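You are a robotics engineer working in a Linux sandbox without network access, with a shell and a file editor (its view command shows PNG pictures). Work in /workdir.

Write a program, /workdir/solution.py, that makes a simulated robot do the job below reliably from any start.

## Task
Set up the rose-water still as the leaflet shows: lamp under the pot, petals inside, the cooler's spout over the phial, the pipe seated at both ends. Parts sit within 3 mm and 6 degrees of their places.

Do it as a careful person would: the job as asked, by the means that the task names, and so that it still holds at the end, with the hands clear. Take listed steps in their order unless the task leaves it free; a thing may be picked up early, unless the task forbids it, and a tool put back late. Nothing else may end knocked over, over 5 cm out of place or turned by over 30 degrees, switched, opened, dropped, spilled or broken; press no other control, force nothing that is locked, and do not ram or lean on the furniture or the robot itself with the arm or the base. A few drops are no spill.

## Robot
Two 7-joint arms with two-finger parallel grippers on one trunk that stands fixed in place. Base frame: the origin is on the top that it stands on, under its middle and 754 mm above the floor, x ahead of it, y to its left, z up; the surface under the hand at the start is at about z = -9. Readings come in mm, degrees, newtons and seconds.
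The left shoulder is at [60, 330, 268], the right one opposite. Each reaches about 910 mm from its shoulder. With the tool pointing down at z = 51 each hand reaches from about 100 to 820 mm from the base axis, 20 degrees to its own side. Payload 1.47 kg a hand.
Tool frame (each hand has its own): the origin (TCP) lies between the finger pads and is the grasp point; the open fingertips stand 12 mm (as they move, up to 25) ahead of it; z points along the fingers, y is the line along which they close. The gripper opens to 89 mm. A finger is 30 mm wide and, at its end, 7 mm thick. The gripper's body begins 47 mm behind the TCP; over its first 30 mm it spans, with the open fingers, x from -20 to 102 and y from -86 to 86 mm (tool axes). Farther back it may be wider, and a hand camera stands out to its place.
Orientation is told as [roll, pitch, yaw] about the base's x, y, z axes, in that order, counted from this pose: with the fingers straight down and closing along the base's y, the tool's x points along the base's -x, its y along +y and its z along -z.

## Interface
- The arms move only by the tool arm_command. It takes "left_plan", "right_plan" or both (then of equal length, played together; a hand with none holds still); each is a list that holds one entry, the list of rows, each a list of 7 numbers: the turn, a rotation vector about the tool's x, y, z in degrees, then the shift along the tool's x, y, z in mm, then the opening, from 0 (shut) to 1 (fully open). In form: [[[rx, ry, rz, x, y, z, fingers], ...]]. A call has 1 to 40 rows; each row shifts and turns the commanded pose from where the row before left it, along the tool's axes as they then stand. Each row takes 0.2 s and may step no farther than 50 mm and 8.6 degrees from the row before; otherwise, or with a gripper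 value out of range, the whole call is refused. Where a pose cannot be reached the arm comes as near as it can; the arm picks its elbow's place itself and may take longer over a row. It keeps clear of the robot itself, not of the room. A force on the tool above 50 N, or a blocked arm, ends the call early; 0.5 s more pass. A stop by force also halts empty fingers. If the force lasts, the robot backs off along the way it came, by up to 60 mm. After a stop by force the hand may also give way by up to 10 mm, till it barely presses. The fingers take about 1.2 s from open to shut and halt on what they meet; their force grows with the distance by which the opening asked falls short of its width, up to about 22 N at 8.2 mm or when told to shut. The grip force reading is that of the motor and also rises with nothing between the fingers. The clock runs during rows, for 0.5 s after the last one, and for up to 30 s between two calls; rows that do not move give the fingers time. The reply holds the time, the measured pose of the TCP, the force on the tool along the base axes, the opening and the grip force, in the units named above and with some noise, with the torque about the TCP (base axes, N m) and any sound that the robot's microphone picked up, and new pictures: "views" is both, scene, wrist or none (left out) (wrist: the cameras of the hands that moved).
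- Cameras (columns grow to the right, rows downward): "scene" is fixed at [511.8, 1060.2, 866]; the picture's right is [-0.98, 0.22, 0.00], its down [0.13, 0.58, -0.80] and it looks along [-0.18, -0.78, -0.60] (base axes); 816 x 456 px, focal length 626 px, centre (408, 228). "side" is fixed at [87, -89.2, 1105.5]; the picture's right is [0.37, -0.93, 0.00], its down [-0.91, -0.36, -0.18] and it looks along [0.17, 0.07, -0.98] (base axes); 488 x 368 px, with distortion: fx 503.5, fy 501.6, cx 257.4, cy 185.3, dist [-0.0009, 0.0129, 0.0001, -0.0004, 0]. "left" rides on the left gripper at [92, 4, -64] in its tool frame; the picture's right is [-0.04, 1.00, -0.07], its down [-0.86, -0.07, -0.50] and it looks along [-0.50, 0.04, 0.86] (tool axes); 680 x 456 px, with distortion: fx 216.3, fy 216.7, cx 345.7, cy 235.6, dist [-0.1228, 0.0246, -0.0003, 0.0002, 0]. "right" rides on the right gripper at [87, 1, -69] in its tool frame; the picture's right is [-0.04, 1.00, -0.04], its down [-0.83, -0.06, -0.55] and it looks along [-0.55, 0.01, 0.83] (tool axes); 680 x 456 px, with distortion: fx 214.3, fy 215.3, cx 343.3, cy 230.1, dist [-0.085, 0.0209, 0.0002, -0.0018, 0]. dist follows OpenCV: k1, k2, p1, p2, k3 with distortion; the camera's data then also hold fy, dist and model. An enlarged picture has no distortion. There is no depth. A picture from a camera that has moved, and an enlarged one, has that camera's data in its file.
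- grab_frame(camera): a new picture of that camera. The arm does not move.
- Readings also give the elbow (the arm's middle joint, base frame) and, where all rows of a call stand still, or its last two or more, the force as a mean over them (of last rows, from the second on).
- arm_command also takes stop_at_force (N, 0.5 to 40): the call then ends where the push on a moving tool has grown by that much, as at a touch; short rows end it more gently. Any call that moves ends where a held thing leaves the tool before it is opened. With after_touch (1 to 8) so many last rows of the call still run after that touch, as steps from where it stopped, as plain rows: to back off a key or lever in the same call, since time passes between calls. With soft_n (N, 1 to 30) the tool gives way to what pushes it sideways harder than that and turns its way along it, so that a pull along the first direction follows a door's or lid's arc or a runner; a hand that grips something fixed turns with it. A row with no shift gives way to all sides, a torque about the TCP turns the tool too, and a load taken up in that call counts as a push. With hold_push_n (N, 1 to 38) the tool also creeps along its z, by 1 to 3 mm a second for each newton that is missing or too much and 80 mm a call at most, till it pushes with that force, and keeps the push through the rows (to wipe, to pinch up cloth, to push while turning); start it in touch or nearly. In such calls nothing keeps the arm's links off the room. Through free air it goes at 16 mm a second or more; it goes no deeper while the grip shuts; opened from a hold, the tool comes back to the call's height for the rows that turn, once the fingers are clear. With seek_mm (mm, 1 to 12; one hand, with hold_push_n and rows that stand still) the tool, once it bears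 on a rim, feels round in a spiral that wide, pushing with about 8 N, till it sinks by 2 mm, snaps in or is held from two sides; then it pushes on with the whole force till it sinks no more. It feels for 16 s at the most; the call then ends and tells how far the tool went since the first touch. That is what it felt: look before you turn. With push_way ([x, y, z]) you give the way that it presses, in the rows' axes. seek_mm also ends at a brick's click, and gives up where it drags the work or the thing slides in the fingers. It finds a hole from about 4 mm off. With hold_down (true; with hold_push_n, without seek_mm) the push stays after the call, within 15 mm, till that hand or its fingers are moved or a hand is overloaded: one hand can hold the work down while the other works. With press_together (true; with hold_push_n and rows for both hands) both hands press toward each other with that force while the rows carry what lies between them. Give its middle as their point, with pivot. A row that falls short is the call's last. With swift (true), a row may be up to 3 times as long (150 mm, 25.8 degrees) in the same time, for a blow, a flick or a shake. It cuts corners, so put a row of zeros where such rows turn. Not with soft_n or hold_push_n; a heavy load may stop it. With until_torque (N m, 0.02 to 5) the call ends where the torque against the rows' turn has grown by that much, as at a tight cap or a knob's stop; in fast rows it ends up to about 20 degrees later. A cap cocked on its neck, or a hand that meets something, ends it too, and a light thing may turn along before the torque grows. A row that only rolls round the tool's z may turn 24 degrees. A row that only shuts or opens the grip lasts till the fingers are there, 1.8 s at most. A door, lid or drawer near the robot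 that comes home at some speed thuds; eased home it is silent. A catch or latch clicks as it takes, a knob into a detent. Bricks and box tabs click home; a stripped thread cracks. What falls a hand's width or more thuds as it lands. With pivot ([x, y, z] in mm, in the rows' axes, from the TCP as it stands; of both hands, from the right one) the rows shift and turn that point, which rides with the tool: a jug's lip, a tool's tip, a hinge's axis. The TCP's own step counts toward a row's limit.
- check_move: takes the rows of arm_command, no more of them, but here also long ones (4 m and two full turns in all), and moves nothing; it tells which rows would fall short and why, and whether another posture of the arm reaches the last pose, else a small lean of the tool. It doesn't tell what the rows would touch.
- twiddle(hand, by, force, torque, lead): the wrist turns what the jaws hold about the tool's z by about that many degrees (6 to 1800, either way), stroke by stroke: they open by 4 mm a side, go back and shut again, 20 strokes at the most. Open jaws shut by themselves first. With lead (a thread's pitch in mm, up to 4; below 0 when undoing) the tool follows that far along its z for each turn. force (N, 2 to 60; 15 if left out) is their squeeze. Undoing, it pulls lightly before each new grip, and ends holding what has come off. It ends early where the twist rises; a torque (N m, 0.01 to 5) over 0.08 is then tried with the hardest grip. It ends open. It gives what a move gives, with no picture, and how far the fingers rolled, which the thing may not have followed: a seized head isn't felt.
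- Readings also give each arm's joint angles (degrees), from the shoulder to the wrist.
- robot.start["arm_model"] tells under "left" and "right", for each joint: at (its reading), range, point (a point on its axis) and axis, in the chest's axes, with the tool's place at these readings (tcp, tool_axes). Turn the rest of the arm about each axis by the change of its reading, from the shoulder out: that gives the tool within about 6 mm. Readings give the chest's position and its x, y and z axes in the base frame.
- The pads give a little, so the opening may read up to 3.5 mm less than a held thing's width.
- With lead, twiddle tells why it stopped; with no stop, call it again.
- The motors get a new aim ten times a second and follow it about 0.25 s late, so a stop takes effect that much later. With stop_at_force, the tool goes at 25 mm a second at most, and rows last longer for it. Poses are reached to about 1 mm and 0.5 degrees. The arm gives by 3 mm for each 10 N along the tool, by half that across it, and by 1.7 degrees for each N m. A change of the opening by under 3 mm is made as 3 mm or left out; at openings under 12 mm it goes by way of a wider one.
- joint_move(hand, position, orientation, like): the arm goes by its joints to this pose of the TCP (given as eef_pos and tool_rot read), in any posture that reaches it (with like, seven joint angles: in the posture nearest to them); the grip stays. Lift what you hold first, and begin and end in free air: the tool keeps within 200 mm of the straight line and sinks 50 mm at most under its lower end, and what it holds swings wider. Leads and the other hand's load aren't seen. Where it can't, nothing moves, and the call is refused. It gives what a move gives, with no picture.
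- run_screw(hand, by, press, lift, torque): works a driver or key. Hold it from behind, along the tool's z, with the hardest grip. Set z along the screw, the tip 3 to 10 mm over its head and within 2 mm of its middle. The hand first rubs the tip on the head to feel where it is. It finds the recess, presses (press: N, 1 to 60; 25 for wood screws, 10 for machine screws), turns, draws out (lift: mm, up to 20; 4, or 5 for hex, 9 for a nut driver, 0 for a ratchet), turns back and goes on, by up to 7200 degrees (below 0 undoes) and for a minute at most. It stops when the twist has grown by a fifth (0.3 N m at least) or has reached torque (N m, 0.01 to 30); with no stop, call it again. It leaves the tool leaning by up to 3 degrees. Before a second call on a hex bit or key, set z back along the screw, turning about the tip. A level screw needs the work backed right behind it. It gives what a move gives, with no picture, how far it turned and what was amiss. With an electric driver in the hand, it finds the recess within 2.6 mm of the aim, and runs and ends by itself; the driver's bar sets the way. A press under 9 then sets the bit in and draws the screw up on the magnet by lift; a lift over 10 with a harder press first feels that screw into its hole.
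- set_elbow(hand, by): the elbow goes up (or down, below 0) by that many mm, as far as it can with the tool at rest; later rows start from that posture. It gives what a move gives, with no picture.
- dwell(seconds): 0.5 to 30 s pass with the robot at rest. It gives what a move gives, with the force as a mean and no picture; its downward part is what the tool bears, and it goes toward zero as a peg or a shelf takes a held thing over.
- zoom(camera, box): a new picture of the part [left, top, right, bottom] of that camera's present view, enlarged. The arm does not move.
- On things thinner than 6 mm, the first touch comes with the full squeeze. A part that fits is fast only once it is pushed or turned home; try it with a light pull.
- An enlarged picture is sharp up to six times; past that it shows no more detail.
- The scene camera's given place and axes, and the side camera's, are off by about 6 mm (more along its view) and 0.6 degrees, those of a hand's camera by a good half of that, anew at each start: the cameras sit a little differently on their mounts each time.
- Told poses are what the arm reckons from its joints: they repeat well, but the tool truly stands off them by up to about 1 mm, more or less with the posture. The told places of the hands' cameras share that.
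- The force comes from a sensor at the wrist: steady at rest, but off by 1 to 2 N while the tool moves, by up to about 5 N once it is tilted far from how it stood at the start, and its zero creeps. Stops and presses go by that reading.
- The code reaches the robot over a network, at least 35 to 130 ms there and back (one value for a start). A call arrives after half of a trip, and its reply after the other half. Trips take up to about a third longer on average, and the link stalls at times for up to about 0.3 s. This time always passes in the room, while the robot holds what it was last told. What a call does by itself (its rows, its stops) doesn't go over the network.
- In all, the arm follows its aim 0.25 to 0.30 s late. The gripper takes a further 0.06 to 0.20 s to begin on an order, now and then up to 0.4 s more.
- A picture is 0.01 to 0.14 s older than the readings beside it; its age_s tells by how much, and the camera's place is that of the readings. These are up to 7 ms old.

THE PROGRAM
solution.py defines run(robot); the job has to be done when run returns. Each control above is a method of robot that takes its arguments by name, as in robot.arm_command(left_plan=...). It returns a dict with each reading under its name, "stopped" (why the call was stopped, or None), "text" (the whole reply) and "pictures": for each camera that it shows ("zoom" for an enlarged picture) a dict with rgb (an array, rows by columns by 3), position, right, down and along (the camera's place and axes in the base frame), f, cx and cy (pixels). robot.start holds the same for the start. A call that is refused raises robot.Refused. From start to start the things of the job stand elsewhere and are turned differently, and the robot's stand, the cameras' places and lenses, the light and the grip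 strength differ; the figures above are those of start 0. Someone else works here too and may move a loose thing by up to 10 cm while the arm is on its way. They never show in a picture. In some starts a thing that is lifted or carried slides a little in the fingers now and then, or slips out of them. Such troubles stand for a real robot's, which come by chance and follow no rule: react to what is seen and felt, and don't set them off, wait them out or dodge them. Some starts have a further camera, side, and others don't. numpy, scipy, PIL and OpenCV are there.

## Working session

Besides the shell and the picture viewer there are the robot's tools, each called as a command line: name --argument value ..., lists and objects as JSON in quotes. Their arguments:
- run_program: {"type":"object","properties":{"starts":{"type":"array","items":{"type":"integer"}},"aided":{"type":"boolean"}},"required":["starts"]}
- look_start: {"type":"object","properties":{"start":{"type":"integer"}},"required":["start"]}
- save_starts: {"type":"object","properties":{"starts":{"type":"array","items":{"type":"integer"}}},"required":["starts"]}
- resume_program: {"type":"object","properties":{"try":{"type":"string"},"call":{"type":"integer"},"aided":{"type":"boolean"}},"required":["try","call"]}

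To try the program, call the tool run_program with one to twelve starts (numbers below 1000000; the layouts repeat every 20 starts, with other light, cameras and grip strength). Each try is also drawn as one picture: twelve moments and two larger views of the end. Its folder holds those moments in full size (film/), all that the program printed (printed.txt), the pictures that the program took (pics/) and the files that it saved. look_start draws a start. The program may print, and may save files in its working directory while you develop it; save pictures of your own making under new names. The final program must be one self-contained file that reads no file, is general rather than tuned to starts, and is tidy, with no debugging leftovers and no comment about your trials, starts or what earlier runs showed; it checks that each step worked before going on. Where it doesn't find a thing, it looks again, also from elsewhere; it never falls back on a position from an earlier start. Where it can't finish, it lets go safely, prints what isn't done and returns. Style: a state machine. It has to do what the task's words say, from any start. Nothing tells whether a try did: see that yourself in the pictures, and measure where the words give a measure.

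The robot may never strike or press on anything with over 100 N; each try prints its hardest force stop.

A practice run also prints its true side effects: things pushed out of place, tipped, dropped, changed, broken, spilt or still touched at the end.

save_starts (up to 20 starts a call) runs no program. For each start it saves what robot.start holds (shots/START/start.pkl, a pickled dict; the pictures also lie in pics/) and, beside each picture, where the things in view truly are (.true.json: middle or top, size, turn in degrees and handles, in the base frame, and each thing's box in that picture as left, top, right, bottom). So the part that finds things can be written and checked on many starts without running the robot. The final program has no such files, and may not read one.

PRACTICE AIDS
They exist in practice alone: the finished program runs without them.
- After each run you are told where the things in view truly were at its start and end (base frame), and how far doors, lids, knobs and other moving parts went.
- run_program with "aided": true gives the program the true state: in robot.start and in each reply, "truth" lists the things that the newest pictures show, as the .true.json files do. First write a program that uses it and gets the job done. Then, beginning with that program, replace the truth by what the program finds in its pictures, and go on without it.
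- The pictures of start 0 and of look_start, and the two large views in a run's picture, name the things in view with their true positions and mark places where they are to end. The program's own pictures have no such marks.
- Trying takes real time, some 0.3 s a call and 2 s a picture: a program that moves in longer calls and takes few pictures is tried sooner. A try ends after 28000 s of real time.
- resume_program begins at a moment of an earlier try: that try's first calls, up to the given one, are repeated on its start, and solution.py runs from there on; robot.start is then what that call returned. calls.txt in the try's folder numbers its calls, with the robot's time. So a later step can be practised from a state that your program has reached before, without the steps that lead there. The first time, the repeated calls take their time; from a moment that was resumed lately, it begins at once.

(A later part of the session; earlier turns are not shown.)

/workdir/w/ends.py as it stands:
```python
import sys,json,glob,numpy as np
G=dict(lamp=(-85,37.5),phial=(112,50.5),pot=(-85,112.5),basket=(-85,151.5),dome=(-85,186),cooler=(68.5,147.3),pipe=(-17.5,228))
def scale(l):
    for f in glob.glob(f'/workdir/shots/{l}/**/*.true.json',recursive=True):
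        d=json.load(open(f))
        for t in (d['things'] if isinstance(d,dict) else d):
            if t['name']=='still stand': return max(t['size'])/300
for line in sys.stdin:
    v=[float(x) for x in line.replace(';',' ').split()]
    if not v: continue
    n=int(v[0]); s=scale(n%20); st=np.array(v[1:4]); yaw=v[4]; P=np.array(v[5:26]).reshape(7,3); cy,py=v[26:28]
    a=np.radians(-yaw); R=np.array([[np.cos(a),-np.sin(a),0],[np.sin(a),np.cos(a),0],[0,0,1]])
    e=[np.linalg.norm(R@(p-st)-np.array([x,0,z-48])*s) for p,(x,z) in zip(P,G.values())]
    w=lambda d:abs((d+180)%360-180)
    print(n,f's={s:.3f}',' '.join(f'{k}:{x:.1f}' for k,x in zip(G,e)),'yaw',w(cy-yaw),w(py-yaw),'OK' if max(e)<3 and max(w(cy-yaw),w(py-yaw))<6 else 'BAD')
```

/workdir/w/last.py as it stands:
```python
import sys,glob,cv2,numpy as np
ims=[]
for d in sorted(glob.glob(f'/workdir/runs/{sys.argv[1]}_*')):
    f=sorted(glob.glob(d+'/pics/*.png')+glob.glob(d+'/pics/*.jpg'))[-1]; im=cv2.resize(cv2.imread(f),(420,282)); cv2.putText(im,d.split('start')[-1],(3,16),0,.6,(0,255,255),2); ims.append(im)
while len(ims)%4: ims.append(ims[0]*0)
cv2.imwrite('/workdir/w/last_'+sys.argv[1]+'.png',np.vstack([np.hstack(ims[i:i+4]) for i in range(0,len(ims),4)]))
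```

View /workdir/w/last_045.png

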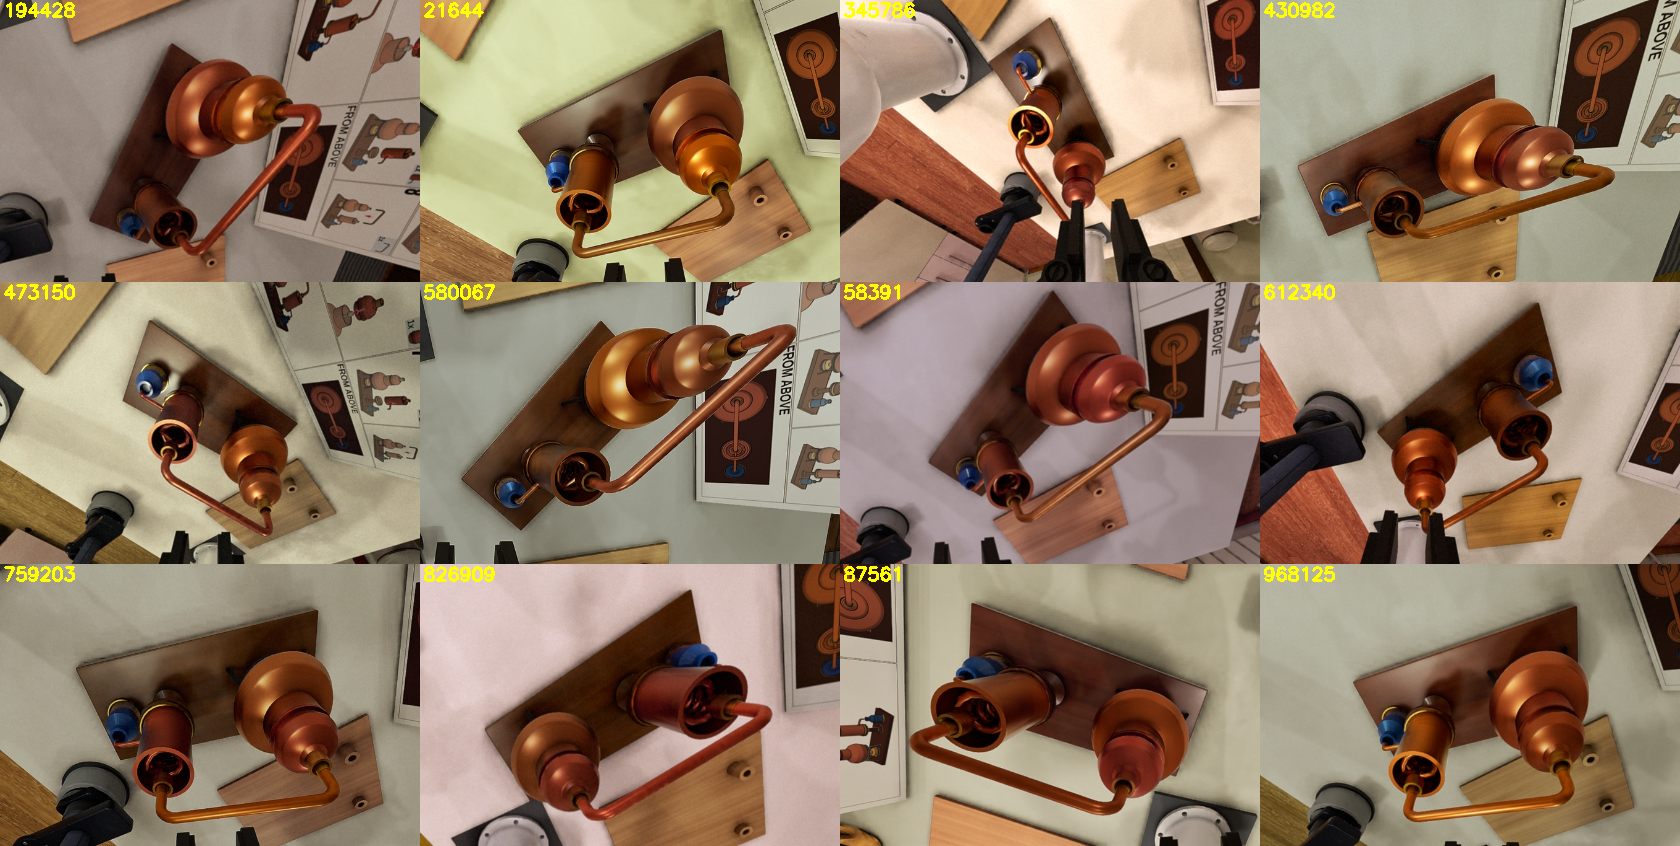

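run_program --starts '[704512,139973,866234,42895,517756,283617,950478,671339,328802,795583,114426,560049]'

```text
start 704512: the program ran to its end; ended at 528 s after 365 calls; force stops 0; side effects: none; picture: runs/046_start704512/film.png
truly, at the start (base frame, mm): still stand middle [255.0, -40.0, 43.0], turned -92.0 degrees; spirit lamp middle [175.0, 280.0, 25.0], turned 151.0 degrees; blue phial middle [249.0, -403.0, 37.0], turned -56.0 degrees; copper still pot middle [368.0, 361.0, 55.0], turned 127.0 degrees; petal basket middle [262.0, 261.0, 38.0], turned -108.0 degrees; onion dome middle [326.0, 255.0, 39.0], turned 85.0 degrees; coil cooler middle [317.0, -244.0, 61.0], turned 173.0 degrees; swan-neck pipe middle [417.0, -282.0, 40.0], turned -81.0 degrees; still leaflet middle [591.0, 55.0, 125.0], turned -82.0 degrees; pipe board middle [334.0, -295.0, 16.0], turned -81.0 degrees
truly, at the end (base frame, mm): still stand middle [255.0, -40.0, 43.0], turned -92.0 degrees; spirit lamp middle [257.0, 39.0, 34.0], turned 149.0 degrees; blue phial middle [252.0, -143.0, 46.0], turned 50.0 degrees; copper still pot middle [258.0, 39.0, 103.0], turned 80.0 degrees; petal basket middle [257.0, 38.0, 139.0], turned -154.0 degrees; onion dome middle [257.0, 38.0, 172.0], turned 39.0 degrees; coil cooler middle [254.0, -103.0, 135.0], turned -90.0 degrees; swan-neck pipe middle [255.0, -24.0, 210.0], turned -91.0 degrees
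The still is set up.

start 139973: the program ran to its end; ended at 529 s after 365 calls; force stops 0; side effects: none; picture: runs/046_start139973/film.png
truly, at the start (base frame, mm): still stand middle [243.0, -17.0, 41.0], turned -118.0 degrees; spirit lamp middle [186.0, 346.0, 21.0], turned -32.0 degrees; blue phial middle [286.0, -433.0, 34.0], turned -60.0 degrees; copper still pot middle [325.0, 325.0, 53.0], turned -51.0 degrees; petal basket middle [212.0, 161.0, 30.0], turned -144.0 degrees; onion dome middle [300.0, 224.0, 35.0], turned -7.0 degrees; coil cooler middle [330.0, -249.0, 59.0], turned 37.0 degrees; swan-neck pipe middle [431.0, -307.0, 37.0], turned -79.0 degrees; still leaflet middle [591.0, 14.0, 127.0], turned -81.0 degrees; pipe board middle [347.0, -324.0, 12.0], turned -79.0 degrees; pot board middle [305.0, 290.0, -1.0], turned -88.0 degrees
truly, at the end (base frame, mm): still stand middle [243.0, -17.0, 41.0], turned -118.0 degrees; spirit lamp middle [282.0, 54.0, 31.0], turned -122.0 degrees; blue phial middle [192.0, -111.0, 43.0], turned 17.0 degrees; copper still pot middle [281.0, 55.0, 103.0], turned -95.0 degrees; petal basket middle [281.0, 56.0, 140.0], turned -95.0 degrees; onion dome middle [281.0, 55.0, 174.0], turned -36.0 degrees; coil cooler middle [212.0, -75.0, 136.0], turned -119.0 degrees; swan-neck pipe middle [250.0, -2.0, 213.0], turned -118.0 degrees
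The still is set up.

start 866234: the program ran to its end; ended at 665 s after 424 calls; force stops 0; side effects: none; picture: runs/046_start866234/film.png
truly, at the start (base frame, mm): still stand middle [251.0, 82.0, 43.0], turned 81.0 degrees; spirit lamp middle [207.0, 477.0, 26.0], turned 50.0 degrees; blue phial middle [256.0, -277.0, 37.0], turned 49.0 degrees; copper still pot middle [329.0, 455.0, 56.0], turned 103.0 degrees; petal basket middle [181.0, 312.0, 38.0], turned 26.0 degrees; onion dome middle [282.0, 343.0, 39.0], turned 47.0 degrees; coil cooler middle [372.0, -128.0, 61.0], turned -13.0 degrees; swan-neck pipe middle [441.0, -210.0, 40.0], turned -80.0 degrees; still leaflet middle [587.0, 127.0, 130.0], turned -82.0 degrees; pipe board middle [358.0, -225.0, 16.0], turned -80.0 degrees; pot board middle [280.0, 383.0, 3.0], turned -84.0 degrees; small yellow t-shirt middle [534.0, 481.0, 31.0], its own corners (two of the hem, then the upper outer ends) [[612.0, 495.0, 0.0], [542.0, 479.0, 0.0], [474.0, 574.0, 0.0], [597.0, 411.0, 0.0]], the middle of its top edge [449.0, 494.0, 4.0], 20% lying open
truly, at the end (base frame, mm): still stand middle [251.0, 82.0, 43.0], turned 81.0 degrees; spirit lamp middle [238.0, 3.0, 34.0], turned -65.0 degrees; blue phial middle [268.0, 186.0, 46.0], turned 115.0 degrees; copper still pot middle [238.0, 4.0, 104.0], turned 19.0 degrees; petal basket middle [239.0, 4.0, 140.0], turned 33.0 degrees; onion dome middle [238.0, 4.0, 173.0], turned -7.0 degrees; coil cooler middle [262.0, 146.0, 136.0], turned 80.0 degrees; swan-neck pipe middle [249.0, 67.0, 211.0], turned 81.0 degrees
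stand: cannot find the stand
cooler: it is no longer where it was
The still is set up.

start 42895: the program ran to its end; ended at 1048 s after 721 calls; force stops 0; side effects: none; picture: runs/046_start42895/film.png
truly, at the start (base frame, mm): still stand middle [277.0, 94.0, 40.0], turned -14.0 degrees; spirit lamp middle [201.0, 363.0, 22.0], turned -128.0 degrees; blue phial middle [187.0, -422.0, 26.0], turned -176.0 degrees; copper still pot middle [388.0, 444.0, 53.0], turned -61.0 degrees; petal basket middle [244.0, 268.0, 35.0], turned 88.0 degrees; onion dome middle [297.0, 332.0, 36.0], turned 144.0 degrees; coil cooler middle [302.0, -186.0, 59.0], turned 84.0 degrees; swan-neck pipe middle [414.0, -261.0, 37.0], turned -85.0 degrees; still leaflet middle [570.0, 34.0, 126.0], turned -88.0 degrees; pipe board middle [329.0, -268.0, 13.0], turned -85.0 degrees; pot board middle [301.0, 339.0, -1.0], turned -87.0 degrees; small yellow t-shirt middle [557.0, 404.0, 27.0], its own corners (two of the hem, then the upper outer ends) [[636.0, 412.0, -3.0], [564.0, 401.0, -3.0], [504.0, 501.0, -4.0], [615.0, 329.0, -4.0]], the middle of its top edge [473.0, 423.0, 0.0], 20% lying open
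truly, at the end (base frame, mm): still stand middle [277.0, 94.0, 40.0], turned -14.0 degrees; spirit lamp middle [199.0, 114.0, 31.0], turned 127.0 degrees; blue phial middle [381.0, 67.0, 43.0], turned -162.0 degrees; copper still pot middle [199.0, 114.0, 102.0], turned -134.0 degrees; petal basket middle [200.0, 116.0, 139.0], turned 60.0 degrees; onion dome middle [200.0, 119.0, 172.0], turned 159.0 degrees; coil cooler middle [340.0, 78.0, 135.0], turned -12.0 degrees; swan-neck pipe middle [262.0, 103.0, 212.0], turned -17.0 degrees
pipe: the carry was stopped in row 9 (right hand): the held thing left the tool; the commanded pose is now the measured one
dome: it is no longer where it was
cooler: it is no longer where it was
pipe: it is no longer where it was
The still is set up.

start 517756: the program ran to its end; ended at 592 s after 435 calls; force stops 0; side effects: none; picture: runs/046_start517756/film.png
truly, at the start (base frame, mm): still stand middle [297.0, 35.0, 42.0], turned 4.0 degrees; spirit lamp middle [142.0, 424.0, 20.0], turned 158.0 degrees; blue phial middle [302.0, -337.0, 35.0], turned -31.0 degrees; copper still pot middle [321.0, 441.0, 54.0], turned 76.0 degrees; petal basket middle [273.0, 322.0, 36.0], turned -34.0 degrees; onion dome middle [344.0, 216.0, 37.0], turned -146.0 degrees; coil cooler middle [356.0, -172.0, 61.0], turned 45.0 degrees; swan-neck pipe middle [457.0, -272.0, 38.0], turned -80.0 degrees; pipe board middle [371.0, -287.0, 14.0], turned -80.0 degrees; still leaflet middle [596.0, 52.0, 119.0], turned -86.0 degrees; pot board middle [305.0, 326.0, 0.0], turned -85.0 degrees
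truly, at the end (base frame, mm): still stand middle [297.0, 35.0, 42.0], turned 4.0 degrees; spirit lamp middle [216.0, 28.0, 32.0], turned 42.0 degrees; blue phial middle [405.0, 42.0, 45.0], turned -12.0 degrees; copper still pot middle [215.0, 29.0, 105.0], turned -61.0 degrees; petal basket middle [215.0, 28.0, 142.0], turned -90.0 degrees; onion dome middle [215.0, 28.0, 176.0], turned 173.0 degrees; coil cooler middle [363.0, 40.0, 138.0], turned 6.0 degrees; swan-neck pipe middle [280.0, 33.0, 216.0], turned 5.0 degrees
pot: the move was stopped in row 6 (left hand): the held thing left the tool; the commanded pose is now the measured one
The still is set up.

start 283617: the program ran to its end; ended at 516 s after 372 calls; force stops 0; side effects: none; picture: runs/046_start283617/film.png
truly, at the start (base frame, mm): still stand middle [257.0, -91.0, 42.0], turned 163.0 degrees; spirit lamp middle [301.0, 290.0, 22.0], turned -82.0 degrees; blue phial middle [231.0, -434.0, 35.0], turned 68.0 degrees; copper still pot middle [392.0, 346.0, 54.0], turned -78.0 degrees; petal basket middle [237.0, 192.0, 35.0], turned 8.0 degrees; onion dome middle [335.0, 207.0, 36.0], turned -179.0 degrees; coil cooler middle [333.0, -317.0, 61.0], turned -153.0 degrees; swan-neck pipe middle [427.0, -335.0, 38.0], turned -78.0 degrees; still leaflet middle [595.0, 16.0, 124.0], turned -86.0 degrees; pipe board middle [341.0, -354.0, 13.0], turned -78.0 degrees; pot board middle [330.0, 249.0, -1.0], turned -92.0 degrees
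truly, at the end (base frame, mm): still stand middle [257.0, -91.0, 42.0], turned 163.0 degrees; spirit lamp middle [337.0, -114.0, 32.0], turned -129.0 degrees; blue phial middle [151.0, -58.0, 45.0], turned 97.0 degrees; copper still pot middle [337.0, -115.0, 106.0], turned -151.0 degrees; petal basket middle [338.0, -115.0, 144.0], turned -9.0 degrees; onion dome middle [337.0, -116.0, 178.0], turned 138.0 degrees; coil cooler middle [192.0, -71.0, 140.0], turned 163.0 degrees; swan-neck pipe middle [274.0, -96.0, 219.0], turned 162.0 degrees
The still is set up.

start 950478: the program ran to its end; ended at 532 s after 361 calls; force stops 0; side effects: none; picture: runs/046_start950478/film.png
truly, at the start (base frame, mm): still stand middle [197.0, -23.0, 36.0], turned 118.0 degrees; spirit lamp middle [219.0, 279.0, 17.0], turned -116.0 degrees; blue phial middle [185.0, -405.0, 30.0], turned 62.0 degrees; copper still pot middle [344.0, 382.0, 48.0], turned -103.0 degrees; petal basket middle [288.0, 188.0, 30.0], turned 5.0 degrees; onion dome middle [338.0, 242.0, 31.0], turned 92.0 degrees; coil cooler middle [309.0, -266.0, 55.0], turned -162.0 degrees; swan-neck pipe middle [384.0, -331.0, 32.0], turned -95.0 degrees; still leaflet middle [591.0, -25.0, 119.0], turned -92.0 degrees; pipe board middle [298.0, -322.0, 8.0], turned -95.0 degrees; small yellow t-shirt middle [613.0, 322.0, 22.0], its own corners (two of the hem, then the upper outer ends) [[692.0, 320.0, -8.0], [620.0, 318.0, -8.0], [572.0, 424.0, -8.0], [662.0, 241.0, -8.0]], the middle of its top edge [532.0, 352.0, -4.0], 20% lying open; pot board middle [323.0, 307.0, -6.0], turned -79.0 degrees
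truly, at the end (base frame, mm): still stand middle [197.0, -23.0, 36.0], turned 118.0 degrees; spirit lamp middle [235.0, -95.0, 27.0], turned 167.0 degrees; blue phial middle [147.0, 72.0, 39.0], turned 60.0 degrees; copper still pot middle [234.0, -95.0, 99.0], turned 179.0 degrees; petal basket middle [235.0, -95.0, 136.0], turned -42.0 degrees; onion dome middle [235.0, -95.0, 169.0], turned 29.0 degrees; coil cooler middle [167.0, 36.0, 132.0], turned 116.0 degrees; swan-neck pipe middle [205.0, -37.0, 209.0], turned 118.0 degrees
The still is set up.

start 671339: the program ran to its end; ended at 505 s after 359 calls; force stops 0; side effects: none; picture: runs/046_start671339/film.png
truly, at the start (base frame, mm): still stand middle [275.0, -44.0, 40.0], turned -90.0 degrees; spirit lamp middle [210.0, 317.0, 21.0], turned -165.0 degrees; blue phial middle [229.0, -359.0, 33.0], turned 71.0 degrees; copper still pot middle [367.0, 344.0, 52.0], turned 81.0 degrees; petal basket middle [183.0, 250.0, 34.0], turned -177.0 degrees; onion dome middle [279.0, 181.0, 35.0], turned -112.0 degrees; coil cooler middle [272.0, -254.0, 59.0], turned -28.0 degrees; swan-neck pipe middle [353.0, -326.0, 36.0], turned -87.0 degrees; still leaflet middle [557.0, -41.0, 119.0], turned -90.0 degrees; pipe board middle [265.0, -330.0, 11.0], turned -87.0 degrees; small yellow t-shirt middle [544.0, 328.0, 25.0], its own corners (two of the hem, then the upper outer ends) [[623.0, 330.0, -5.0], [551.0, 324.0, -5.0], [497.0, 428.0, -6.0], [597.0, 249.0, -6.0]], the middle of its top edge [461.0, 353.0, -2.0], 20% lying open
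truly, at the end (base frame, mm): still stand middle [275.0, -44.0, 40.0], turned -90.0 degrees; spirit lamp middle [276.0, 39.0, 30.0], turned 164.0 degrees; blue phial middle [274.0, -153.0, 42.0], turned 146.0 degrees; copper still pot middle [276.0, 39.0, 103.0], turned 21.0 degrees; petal basket middle [277.0, 39.0, 141.0], turned 169.0 degrees; onion dome middle [277.0, 39.0, 175.0], turned -143.0 degrees; coil cooler middle [274.0, -110.0, 136.0], turned -90.0 degrees; swan-neck pipe middle [276.0, -26.0, 215.0], turned -91.0 degrees
The still is set up.

start 328802: the program ran to its end; ended at 543 s after 376 calls; force stops 0; side effects: none; picture: runs/046_start328802/film.png
truly, at the start (base frame, mm): still stand middle [278.0, -35.0, 41.0], turned -174.0 degrees; spirit lamp middle [183.0, 429.0, 22.0], turned 109.0 degrees; blue phial middle [226.0, -277.0, 34.0], turned 113.0 degrees; copper still pot middle [308.0, 490.0, 49.0], turned 12.0 degrees; petal basket middle [234.0, 340.0, 35.0], turned 40.0 degrees; onion dome middle [322.0, 352.0, 36.0], turned -110.0 degrees; coil cooler middle [347.0, -149.0, 59.0], turned 106.0 degrees; swan-neck pipe middle [429.0, -221.0, 37.0], turned -87.0 degrees; still leaflet middle [583.0, 85.0, 119.0], turned -89.0 degrees; pipe board middle [345.0, -226.0, 13.0], turned -87.0 degrees; pot board middle [291.0, 351.0, 0.0], turned -86.0 degrees; small yellow t-shirt middle [548.0, 465.0, 28.0], its own corners (two of the hem, then the upper outer ends) [[626.0, 475.0, -2.0], [555.0, 462.0, -2.0], [491.0, 560.0, -3.0], [608.0, 392.0, -3.0]], the middle of its top edge [462.0, 481.0, 1.0], 20% lying open
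truly, at the end (base frame, mm): still stand middle [278.0, -35.0, 41.0], turned -174.0 degrees; spirit lamp middle [357.0, -28.0, 32.0], turned -10.0 degrees; blue phial middle [174.0, -45.0, 44.0], turned 135.0 degrees; copper still pot middle [357.0, -27.0, 102.0], turned -147.0 degrees; petal basket middle [358.0, -28.0, 139.0], turned -14.0 degrees; onion dome middle [357.0, -28.0, 171.0], turned -165.0 degrees; coil cooler middle [214.0, -41.0, 134.0], turned -175.0 degrees; swan-neck pipe middle [294.0, -34.0, 210.0], turned -175.0 degrees
The still is set up.

start 795583: the program ran to its end; ended at 626 s after 443 calls; force stops 0; side effects: none; picture: runs/046_start795583/film.png
truly, at the start (base frame, mm): still stand middle [236.0, 65.0, 40.0], turned 166.0 degrees; spirit lamp middle [272.0, 514.0, 21.0], turned 85.0 degrees; blue phial middle [303.0, -277.0, 34.0], turned -158.0 degrees; copper still pot middle [379.0, 545.0, 50.0], turned -99.0 degrees; petal basket middle [293.0, 316.0, 35.0], turned -156.0 degrees; onion dome middle [342.0, 335.0, 36.0], turned -131.0 degrees; coil cooler middle [330.0, -179.0, 59.0], turned -65.0 degrees; swan-neck pipe middle [414.0, -182.0, 37.0], turned -84.0 degrees; pipe board middle [327.0, -191.0, 12.0], turned -84.0 degrees; still leaflet middle [587.0, 92.0, 121.0], turned -93.0 degrees; pot board middle [304.0, 420.0, -2.0], turned -91.0 degrees
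truly, at the end (base frame, mm): still stand middle [236.0, 65.0, 40.0], turned 166.0 degrees; spirit lamp middle [317.0, 45.0, 31.0], turned -22.0 degrees; blue phial middle [130.0, 92.0, 43.0], turned 173.0 degrees; copper still pot middle [316.0, 46.0, 104.0], turned 161.0 degrees; petal basket middle [315.0, 47.0, 142.0], turned 160.0 degrees; onion dome middle [316.0, 46.0, 176.0], turned 169.0 degrees; coil cooler middle [170.0, 81.0, 138.0], turned 167.0 degrees; swan-neck pipe middle [252.0, 61.0, 216.0], turned 166.0 degrees
cooler: it does not seem to sit in its place
The still is set up.

start 114426: the program ran to its end; ended at 582 s after 396 calls; force stops 0; side effects: none; picture: runs/046_start114426/film.png
truly, at the start (base frame, mm): still stand middle [214.0, 130.0, 42.0], turned 89.0 degrees; spirit lamp middle [213.0, 504.0, 24.0], turned 81.0 degrees; blue phial middle [215.0, -335.0, 15.0], turned 180.0 degrees; copper still pot middle [372.0, 531.0, 55.0], turned 156.0 degrees; petal basket middle [210.0, 386.0, 37.0], turned 96.0 degrees; onion dome middle [303.0, 345.0, 38.0], turned 110.0 degrees; coil cooler middle [284.0, -96.0, 62.0], turned 157.0 degrees; swan-neck pipe middle [406.0, -160.0, 39.0], turned -83.0 degrees; still leaflet middle [588.0, 203.0, 121.0], turned -86.0 degrees; pipe board middle [319.0, -170.0, 14.0], turned -83.0 degrees; pot board middle [275.0, 436.0, 0.0], turned -79.0 degrees; small yellow t-shirt middle [541.0, 519.0, 28.0], its own corners (two of the hem, then the upper outer ends) [[620.0, 529.0, -3.0], [548.0, 516.0, -3.0], [485.0, 614.0, -3.0], [601.0, 446.0, -3.0]], the middle of its top edge [456.0, 535.0, 1.0], 20% lying open
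truly, at the end (base frame, mm): still stand middle [214.0, 130.0, 42.0], turned 89.0 degrees; spirit lamp middle [214.0, 46.0, 33.0], turned -24.0 degrees; blue phial middle [216.0, 239.0, 45.0], turned 80.0 degrees; copper still pot middle [214.0, 47.0, 106.0], turned 66.0 degrees; petal basket middle [214.0, 46.0, 144.0], turned 6.0 degrees; onion dome middle [214.0, 47.0, 178.0], turned 35.0 degrees; coil cooler middle [215.0, 196.0, 140.0], turned 90.0 degrees; swan-neck pipe middle [214.0, 113.0, 219.0], turned 89.0 degrees
The still is set up.

start 560049: the program ran to its end; ended at 549 s after 356 calls; force stops 0; side effects: none; picture: runs/046_start560049/film.png
truly, at the start (base frame, mm): still stand middle [260.0, -180.0, 43.0], turned 6.0 degrees; spirit lamp middle [172.0, 136.0, 25.0], turned -112.0 degrees; blue phial middle [264.0, -567.0, 29.0], turned -68.0 degrees; copper still pot middle [281.0, 273.0, 56.0], turned -70.0 degrees; petal basket middle [229.0, 73.0, 38.0], turned -9.0 degrees; onion dome middle [317.0, 143.0, 39.0], turned 95.0 degrees; coil cooler middle [326.0, -377.0, 61.0], turned -107.0 degrees; swan-neck pipe middle [441.0, -422.0, 39.0], turned -87.0 degrees; still leaflet middle [592.0, -91.0, 130.0], turned -85.0 degrees; pipe board middle [355.0, -426.0, 15.0], turned -87.0 degrees; pot board middle [272.0, 180.0, 2.0], turned -78.0 degrees; small yellow t-shirt middle [535.0, 277.0, 30.0], its own corners (two of the hem, then the upper outer ends) [[613.0, 290.0, -1.0], [543.0, 274.0, -1.0], [475.0, 369.0, -1.0], [598.0, 207.0, -1.0]], the middle of its top edge [450.0, 290.0, 3.0], 20% lying open
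truly, at the end (base frame, mm): still stand middle [260.0, -180.0, 43.0], turned 6.0 degrees; spirit lamp middle [180.0, -188.0, 34.0], turned -62.0 degrees; blue phial middle [365.0, -170.0, 46.0], turned -2.0 degrees; copper still pot middle [179.0, -188.0, 105.0], turned -95.0 degrees; petal basket middle [178.0, -188.0, 142.0], turned -17.0 degrees; onion dome middle [179.0, -188.0, 175.0], turned 86.0 degrees; coil cooler middle [325.0, -173.0, 137.0], turned 6.0 degrees; swan-neck pipe middle [244.0, -182.0, 214.0], turned 5.0 degrees
The still is set up.
```

```bash
cd /workdir && cat > w/e046.txt <<'E'
704512 255 -40 43 -92; 257 39 34; 252 -143 46; 258 39 103; 257 38 139; 257 38 172; 254 -103 135; 255 -24 210; -90 -91
139973 243 -17 41 -118; 282 54 31; 192 -111 43; 281 55 103; 281 56 140; 281 55 174; 212 -75 136; 250 -2 213; -119 -118
866234 251 82 43 81; 238 3 34; 268 186 46; 238 4 104; 239 4 140; 238 4 173; 262 146 136; 249 67 211; 80 81
42895 277 94 40 -14; 199 114 31; 381 67 43; 199 114 102; 200 116 139; 200 119 172; 340 78 135; 262 103 212; -12 -17
517756 297 35 42 4; 216 28 32; 405 42 45; 215 29 105; 215 28 142; 215 28 176; 363 40 138; 280 33 216; 6 5
283617 257 -91 42 163; 337 -114 32; 151 -58 45; 337 -115 106; 338 -115 144; 337 -116 178; 192 -71 140; 274 -96 219; 163 162
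950478 197 -23 36 118; 235 -95 27; 147 72 39; 234 -95 99; 235 -95 136; 235 -95 169; 167 36 132; 205 -37 209; 116 118
671339 275 -44 40 -90; 276 39 30; 274 -153 42; 276 39 103; 277 39 141; 277 39 175; 274 -110 136; 276 -26 215; -90 -91
328802 278 -35 41 -174; 357 -28 32; 174 -45 44; 357 -27 102; 358 -28 139; 357 -28 171; 214 -41 134; 294 -34 210; -175 -175
795583 236 65 40 166; 317 45 31; 130 92 43; 316 46 104; 315 47 142; 316 46 176; 170 81 138; 252 61 216; 167 166
114426 214 130 42 89; 214 46 33; 216 239 45; 214 47 106; 214 46 144; 214 47 178; 215 196 140; 214 113 219; 90 89
560049 260 -180 43 6; 180 -188 34; 365 -170 46; 179 -188 105; 178 -188 142; 179 -188 175; 325 -173 137; 244 -182 214; 6 5
E
python3 w/ends.py < w/e046.txt; python3 w/last.py 046; ls runs/046_start42895/ ; ls runs/046_start42895/pics | wc -l; cat w/sheet.py; sed -n 300,312p runs/046_start42895/calls.txt | cut -c1-200
```

```text
704512 s=0.923 lamp:1.2 phial:1.0 pot:0.8 basket:1.0 dome:1.8 cooler:1.3 pipe:1.0 yaw 2.0 1.0 OK
139973 s=0.957 lamp:1.1 phial:1.0 pot:0.4 basket:1.2 dome:1.0 cooler:0.3 pipe:0.9 yaw 1.0 0.0 OK
866234 s=0.933 lamp:1.2 phial:1.2 pot:1.1 basket:0.7 dome:1.4 cooler:1.4 pipe:1.3 yaw 1.0 0.0 OK
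42895 s=0.950 lamp:1.1 phial:1.6 pot:0.9 basket:2.9 dome:5.7 cooler:0.7 pipe:5.2 yaw 2.0 3.0 BAD
517756 s=0.967 lamp:1.6 phial:0.8 pot:0.7 basket:1.3 dome:1.4 cooler:0.4 pipe:0.8 yaw 2.0 1.0 OK
283617 s=0.983 lamp:1.5 phial:1.2 pot:0.7 basket:1.2 dome:0.6 cooler:0.7 pipe:0.5 yaw 0.0 1.0 OK
950478 s=0.957 lamp:1.1 phial:0.8 pot:1.8 basket:1.0 dome:1.0 cooler:1.7 pipe:1.1 yaw 2.0 0.0 OK
671339 s=0.973 lamp:1.1 phial:1.1 pot:1.1 basket:2.0 dome:2.1 cooler:1.4 pipe:1.4 yaw 0.0 1.0 OK
328802 s=0.940 lamp:1.7 phial:1.4 pot:0.7 basket:1.6 dome:1.5 cooler:0.8 pipe:0.8 yaw 1.0 1.0 OK
795583 s=0.977 lamp:1.3 phial:0.8 pot:1.6 basket:2.8 dome:1.7 cooler:1.5 pipe:0.6 yaw 1.0 0.0 OK
114426 s=0.977 lamp:2.2 phial:0.7 pot:1.8 basket:2.0 dome:1.9 cooler:1.4 pipe:1.2 yaw 1.0 0.0 OK
560049 s=0.950 lamp:1.1 phial:1.5 pot:1.1 basket:1.9 dome:1.2 cooler:0.5 pipe:0.6 yaw 0.0 1.0 OK
calls.txt
film
film.png
pics
printed.txt
solution.py
430
import sys,glob,cv2,numpy as np
ims=[]
for arg in sys.argv[1:]:
    d,a,b=arg.split(':')
    for f in sorted(glob.glob(f'/workdir/runs/{d}/pics/*_zoom.png')):
        n=int(f.split('/')[-1][:3])
        if int(a)<=n<=int(b):
            im=cv2.resize(cv2.imread(f),(200,134),interpolation=cv2.INTER_AREA); cv2.putText(im,f'{n}',(3,14),0,.45,(0,255,0),1); ims.append(im)
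    while len(ims)%8: ims.append(ims[0]*0)
cv2.imwrite('/workdir/w/sheet.png',np.vstack([np.hstack(ims[i:i+8]) for i in range(0,len(ims),8)])); print(len(ims))
300 430.4 s dwell
301 430.5 s check_move
302 432.1 s arm_command
303 432.1 s check_move
304 432.1 s zoom
305 432.2 s zoom
306 436.6 s arm_command
307 436.7 s zoom
308 437.9 s arm_command
309 439.7 s arm_command
310 441.5 s arm_command
311 441.5 s zoom
312 441.9 s check_move
```

View /workdir/w/last_046.png

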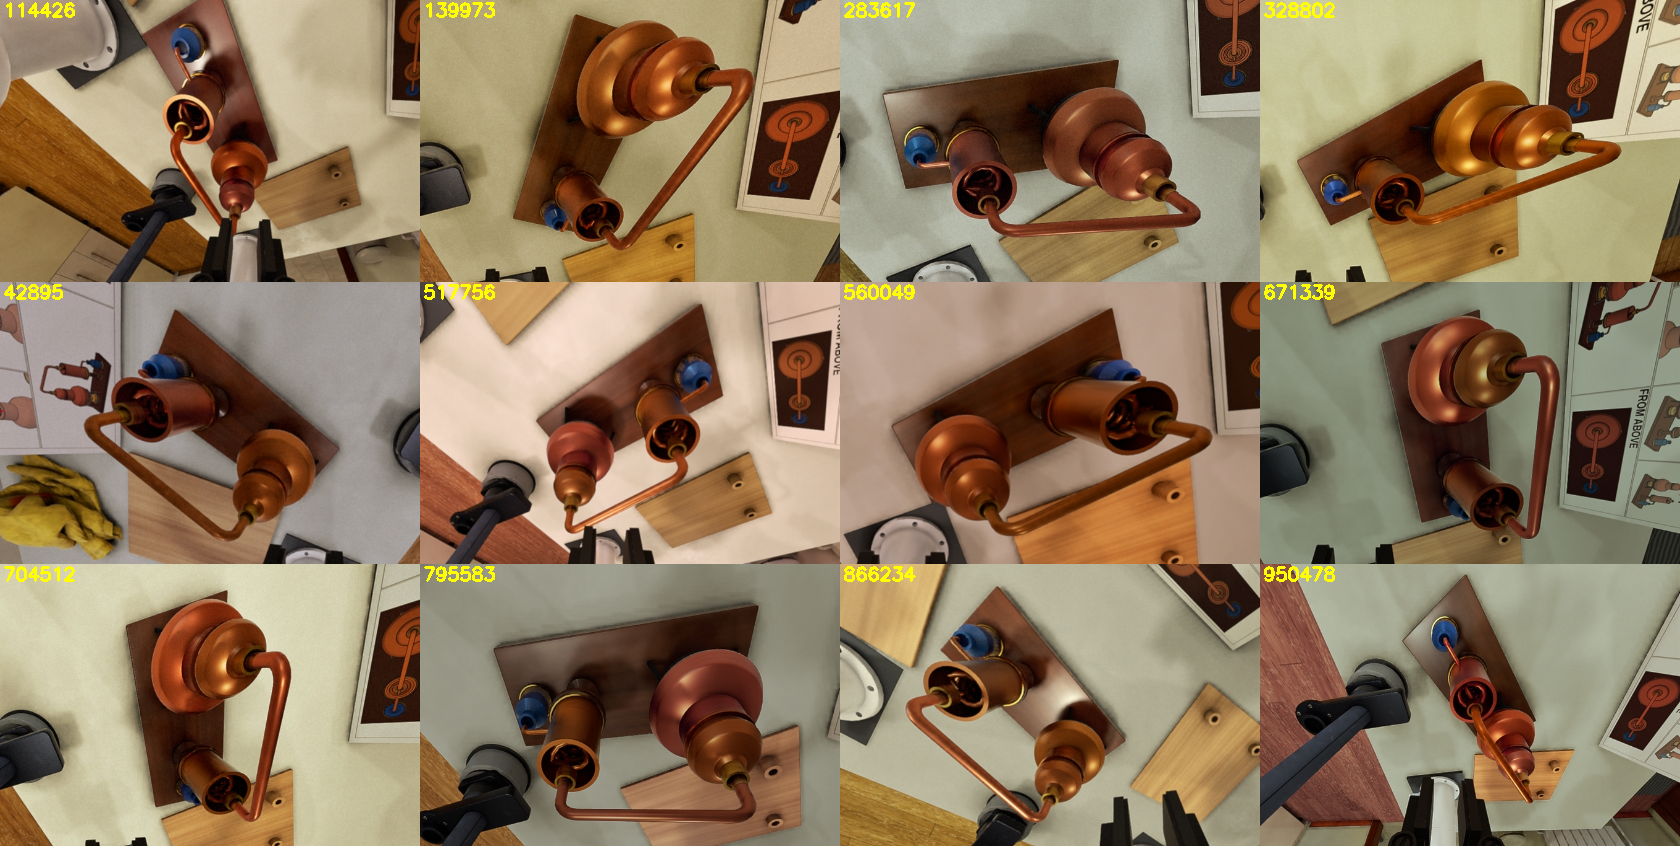

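```bash
cd /workdir && ls runs/046_start42895/pics/*.png | tail -1; python3 w/sheet.py 046_start42895:96:215
```

```text
runs/046_start42895/pics/768_zoom.png
32
```

View /workdir/w/sheet.png

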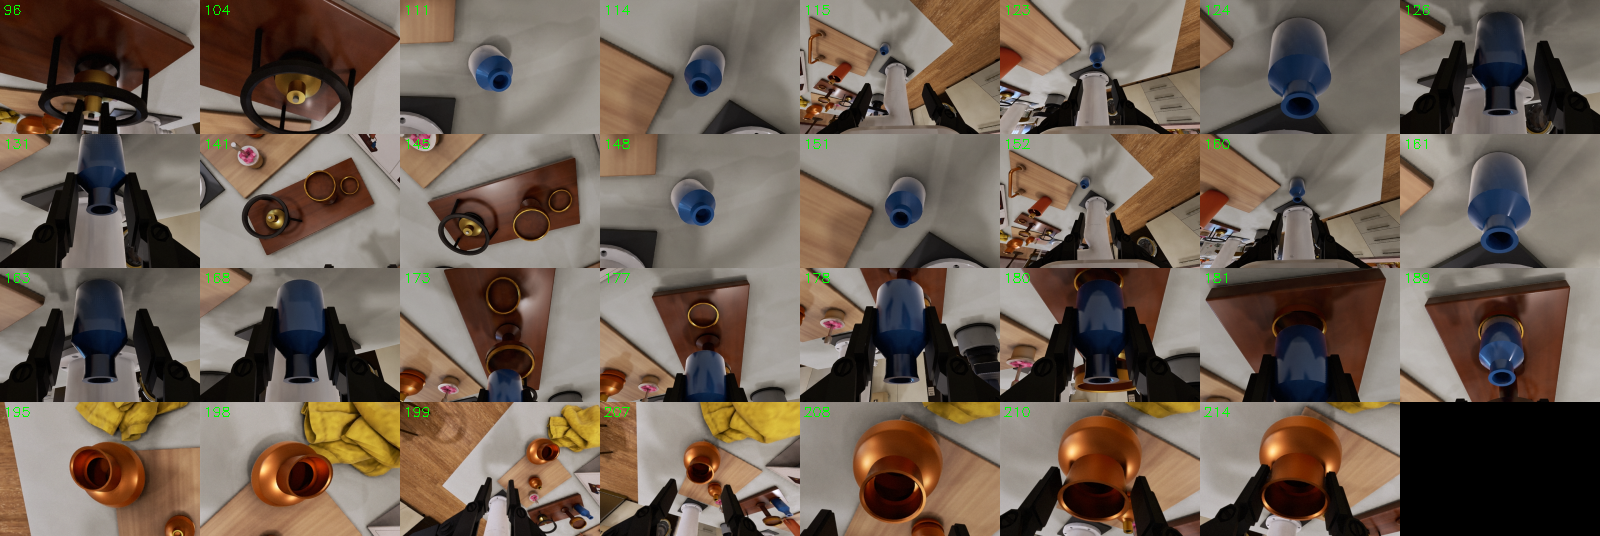

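```bash
cd /workdir && python3 w/sheet.py 046_start42895:345:768
```

```text
120
```

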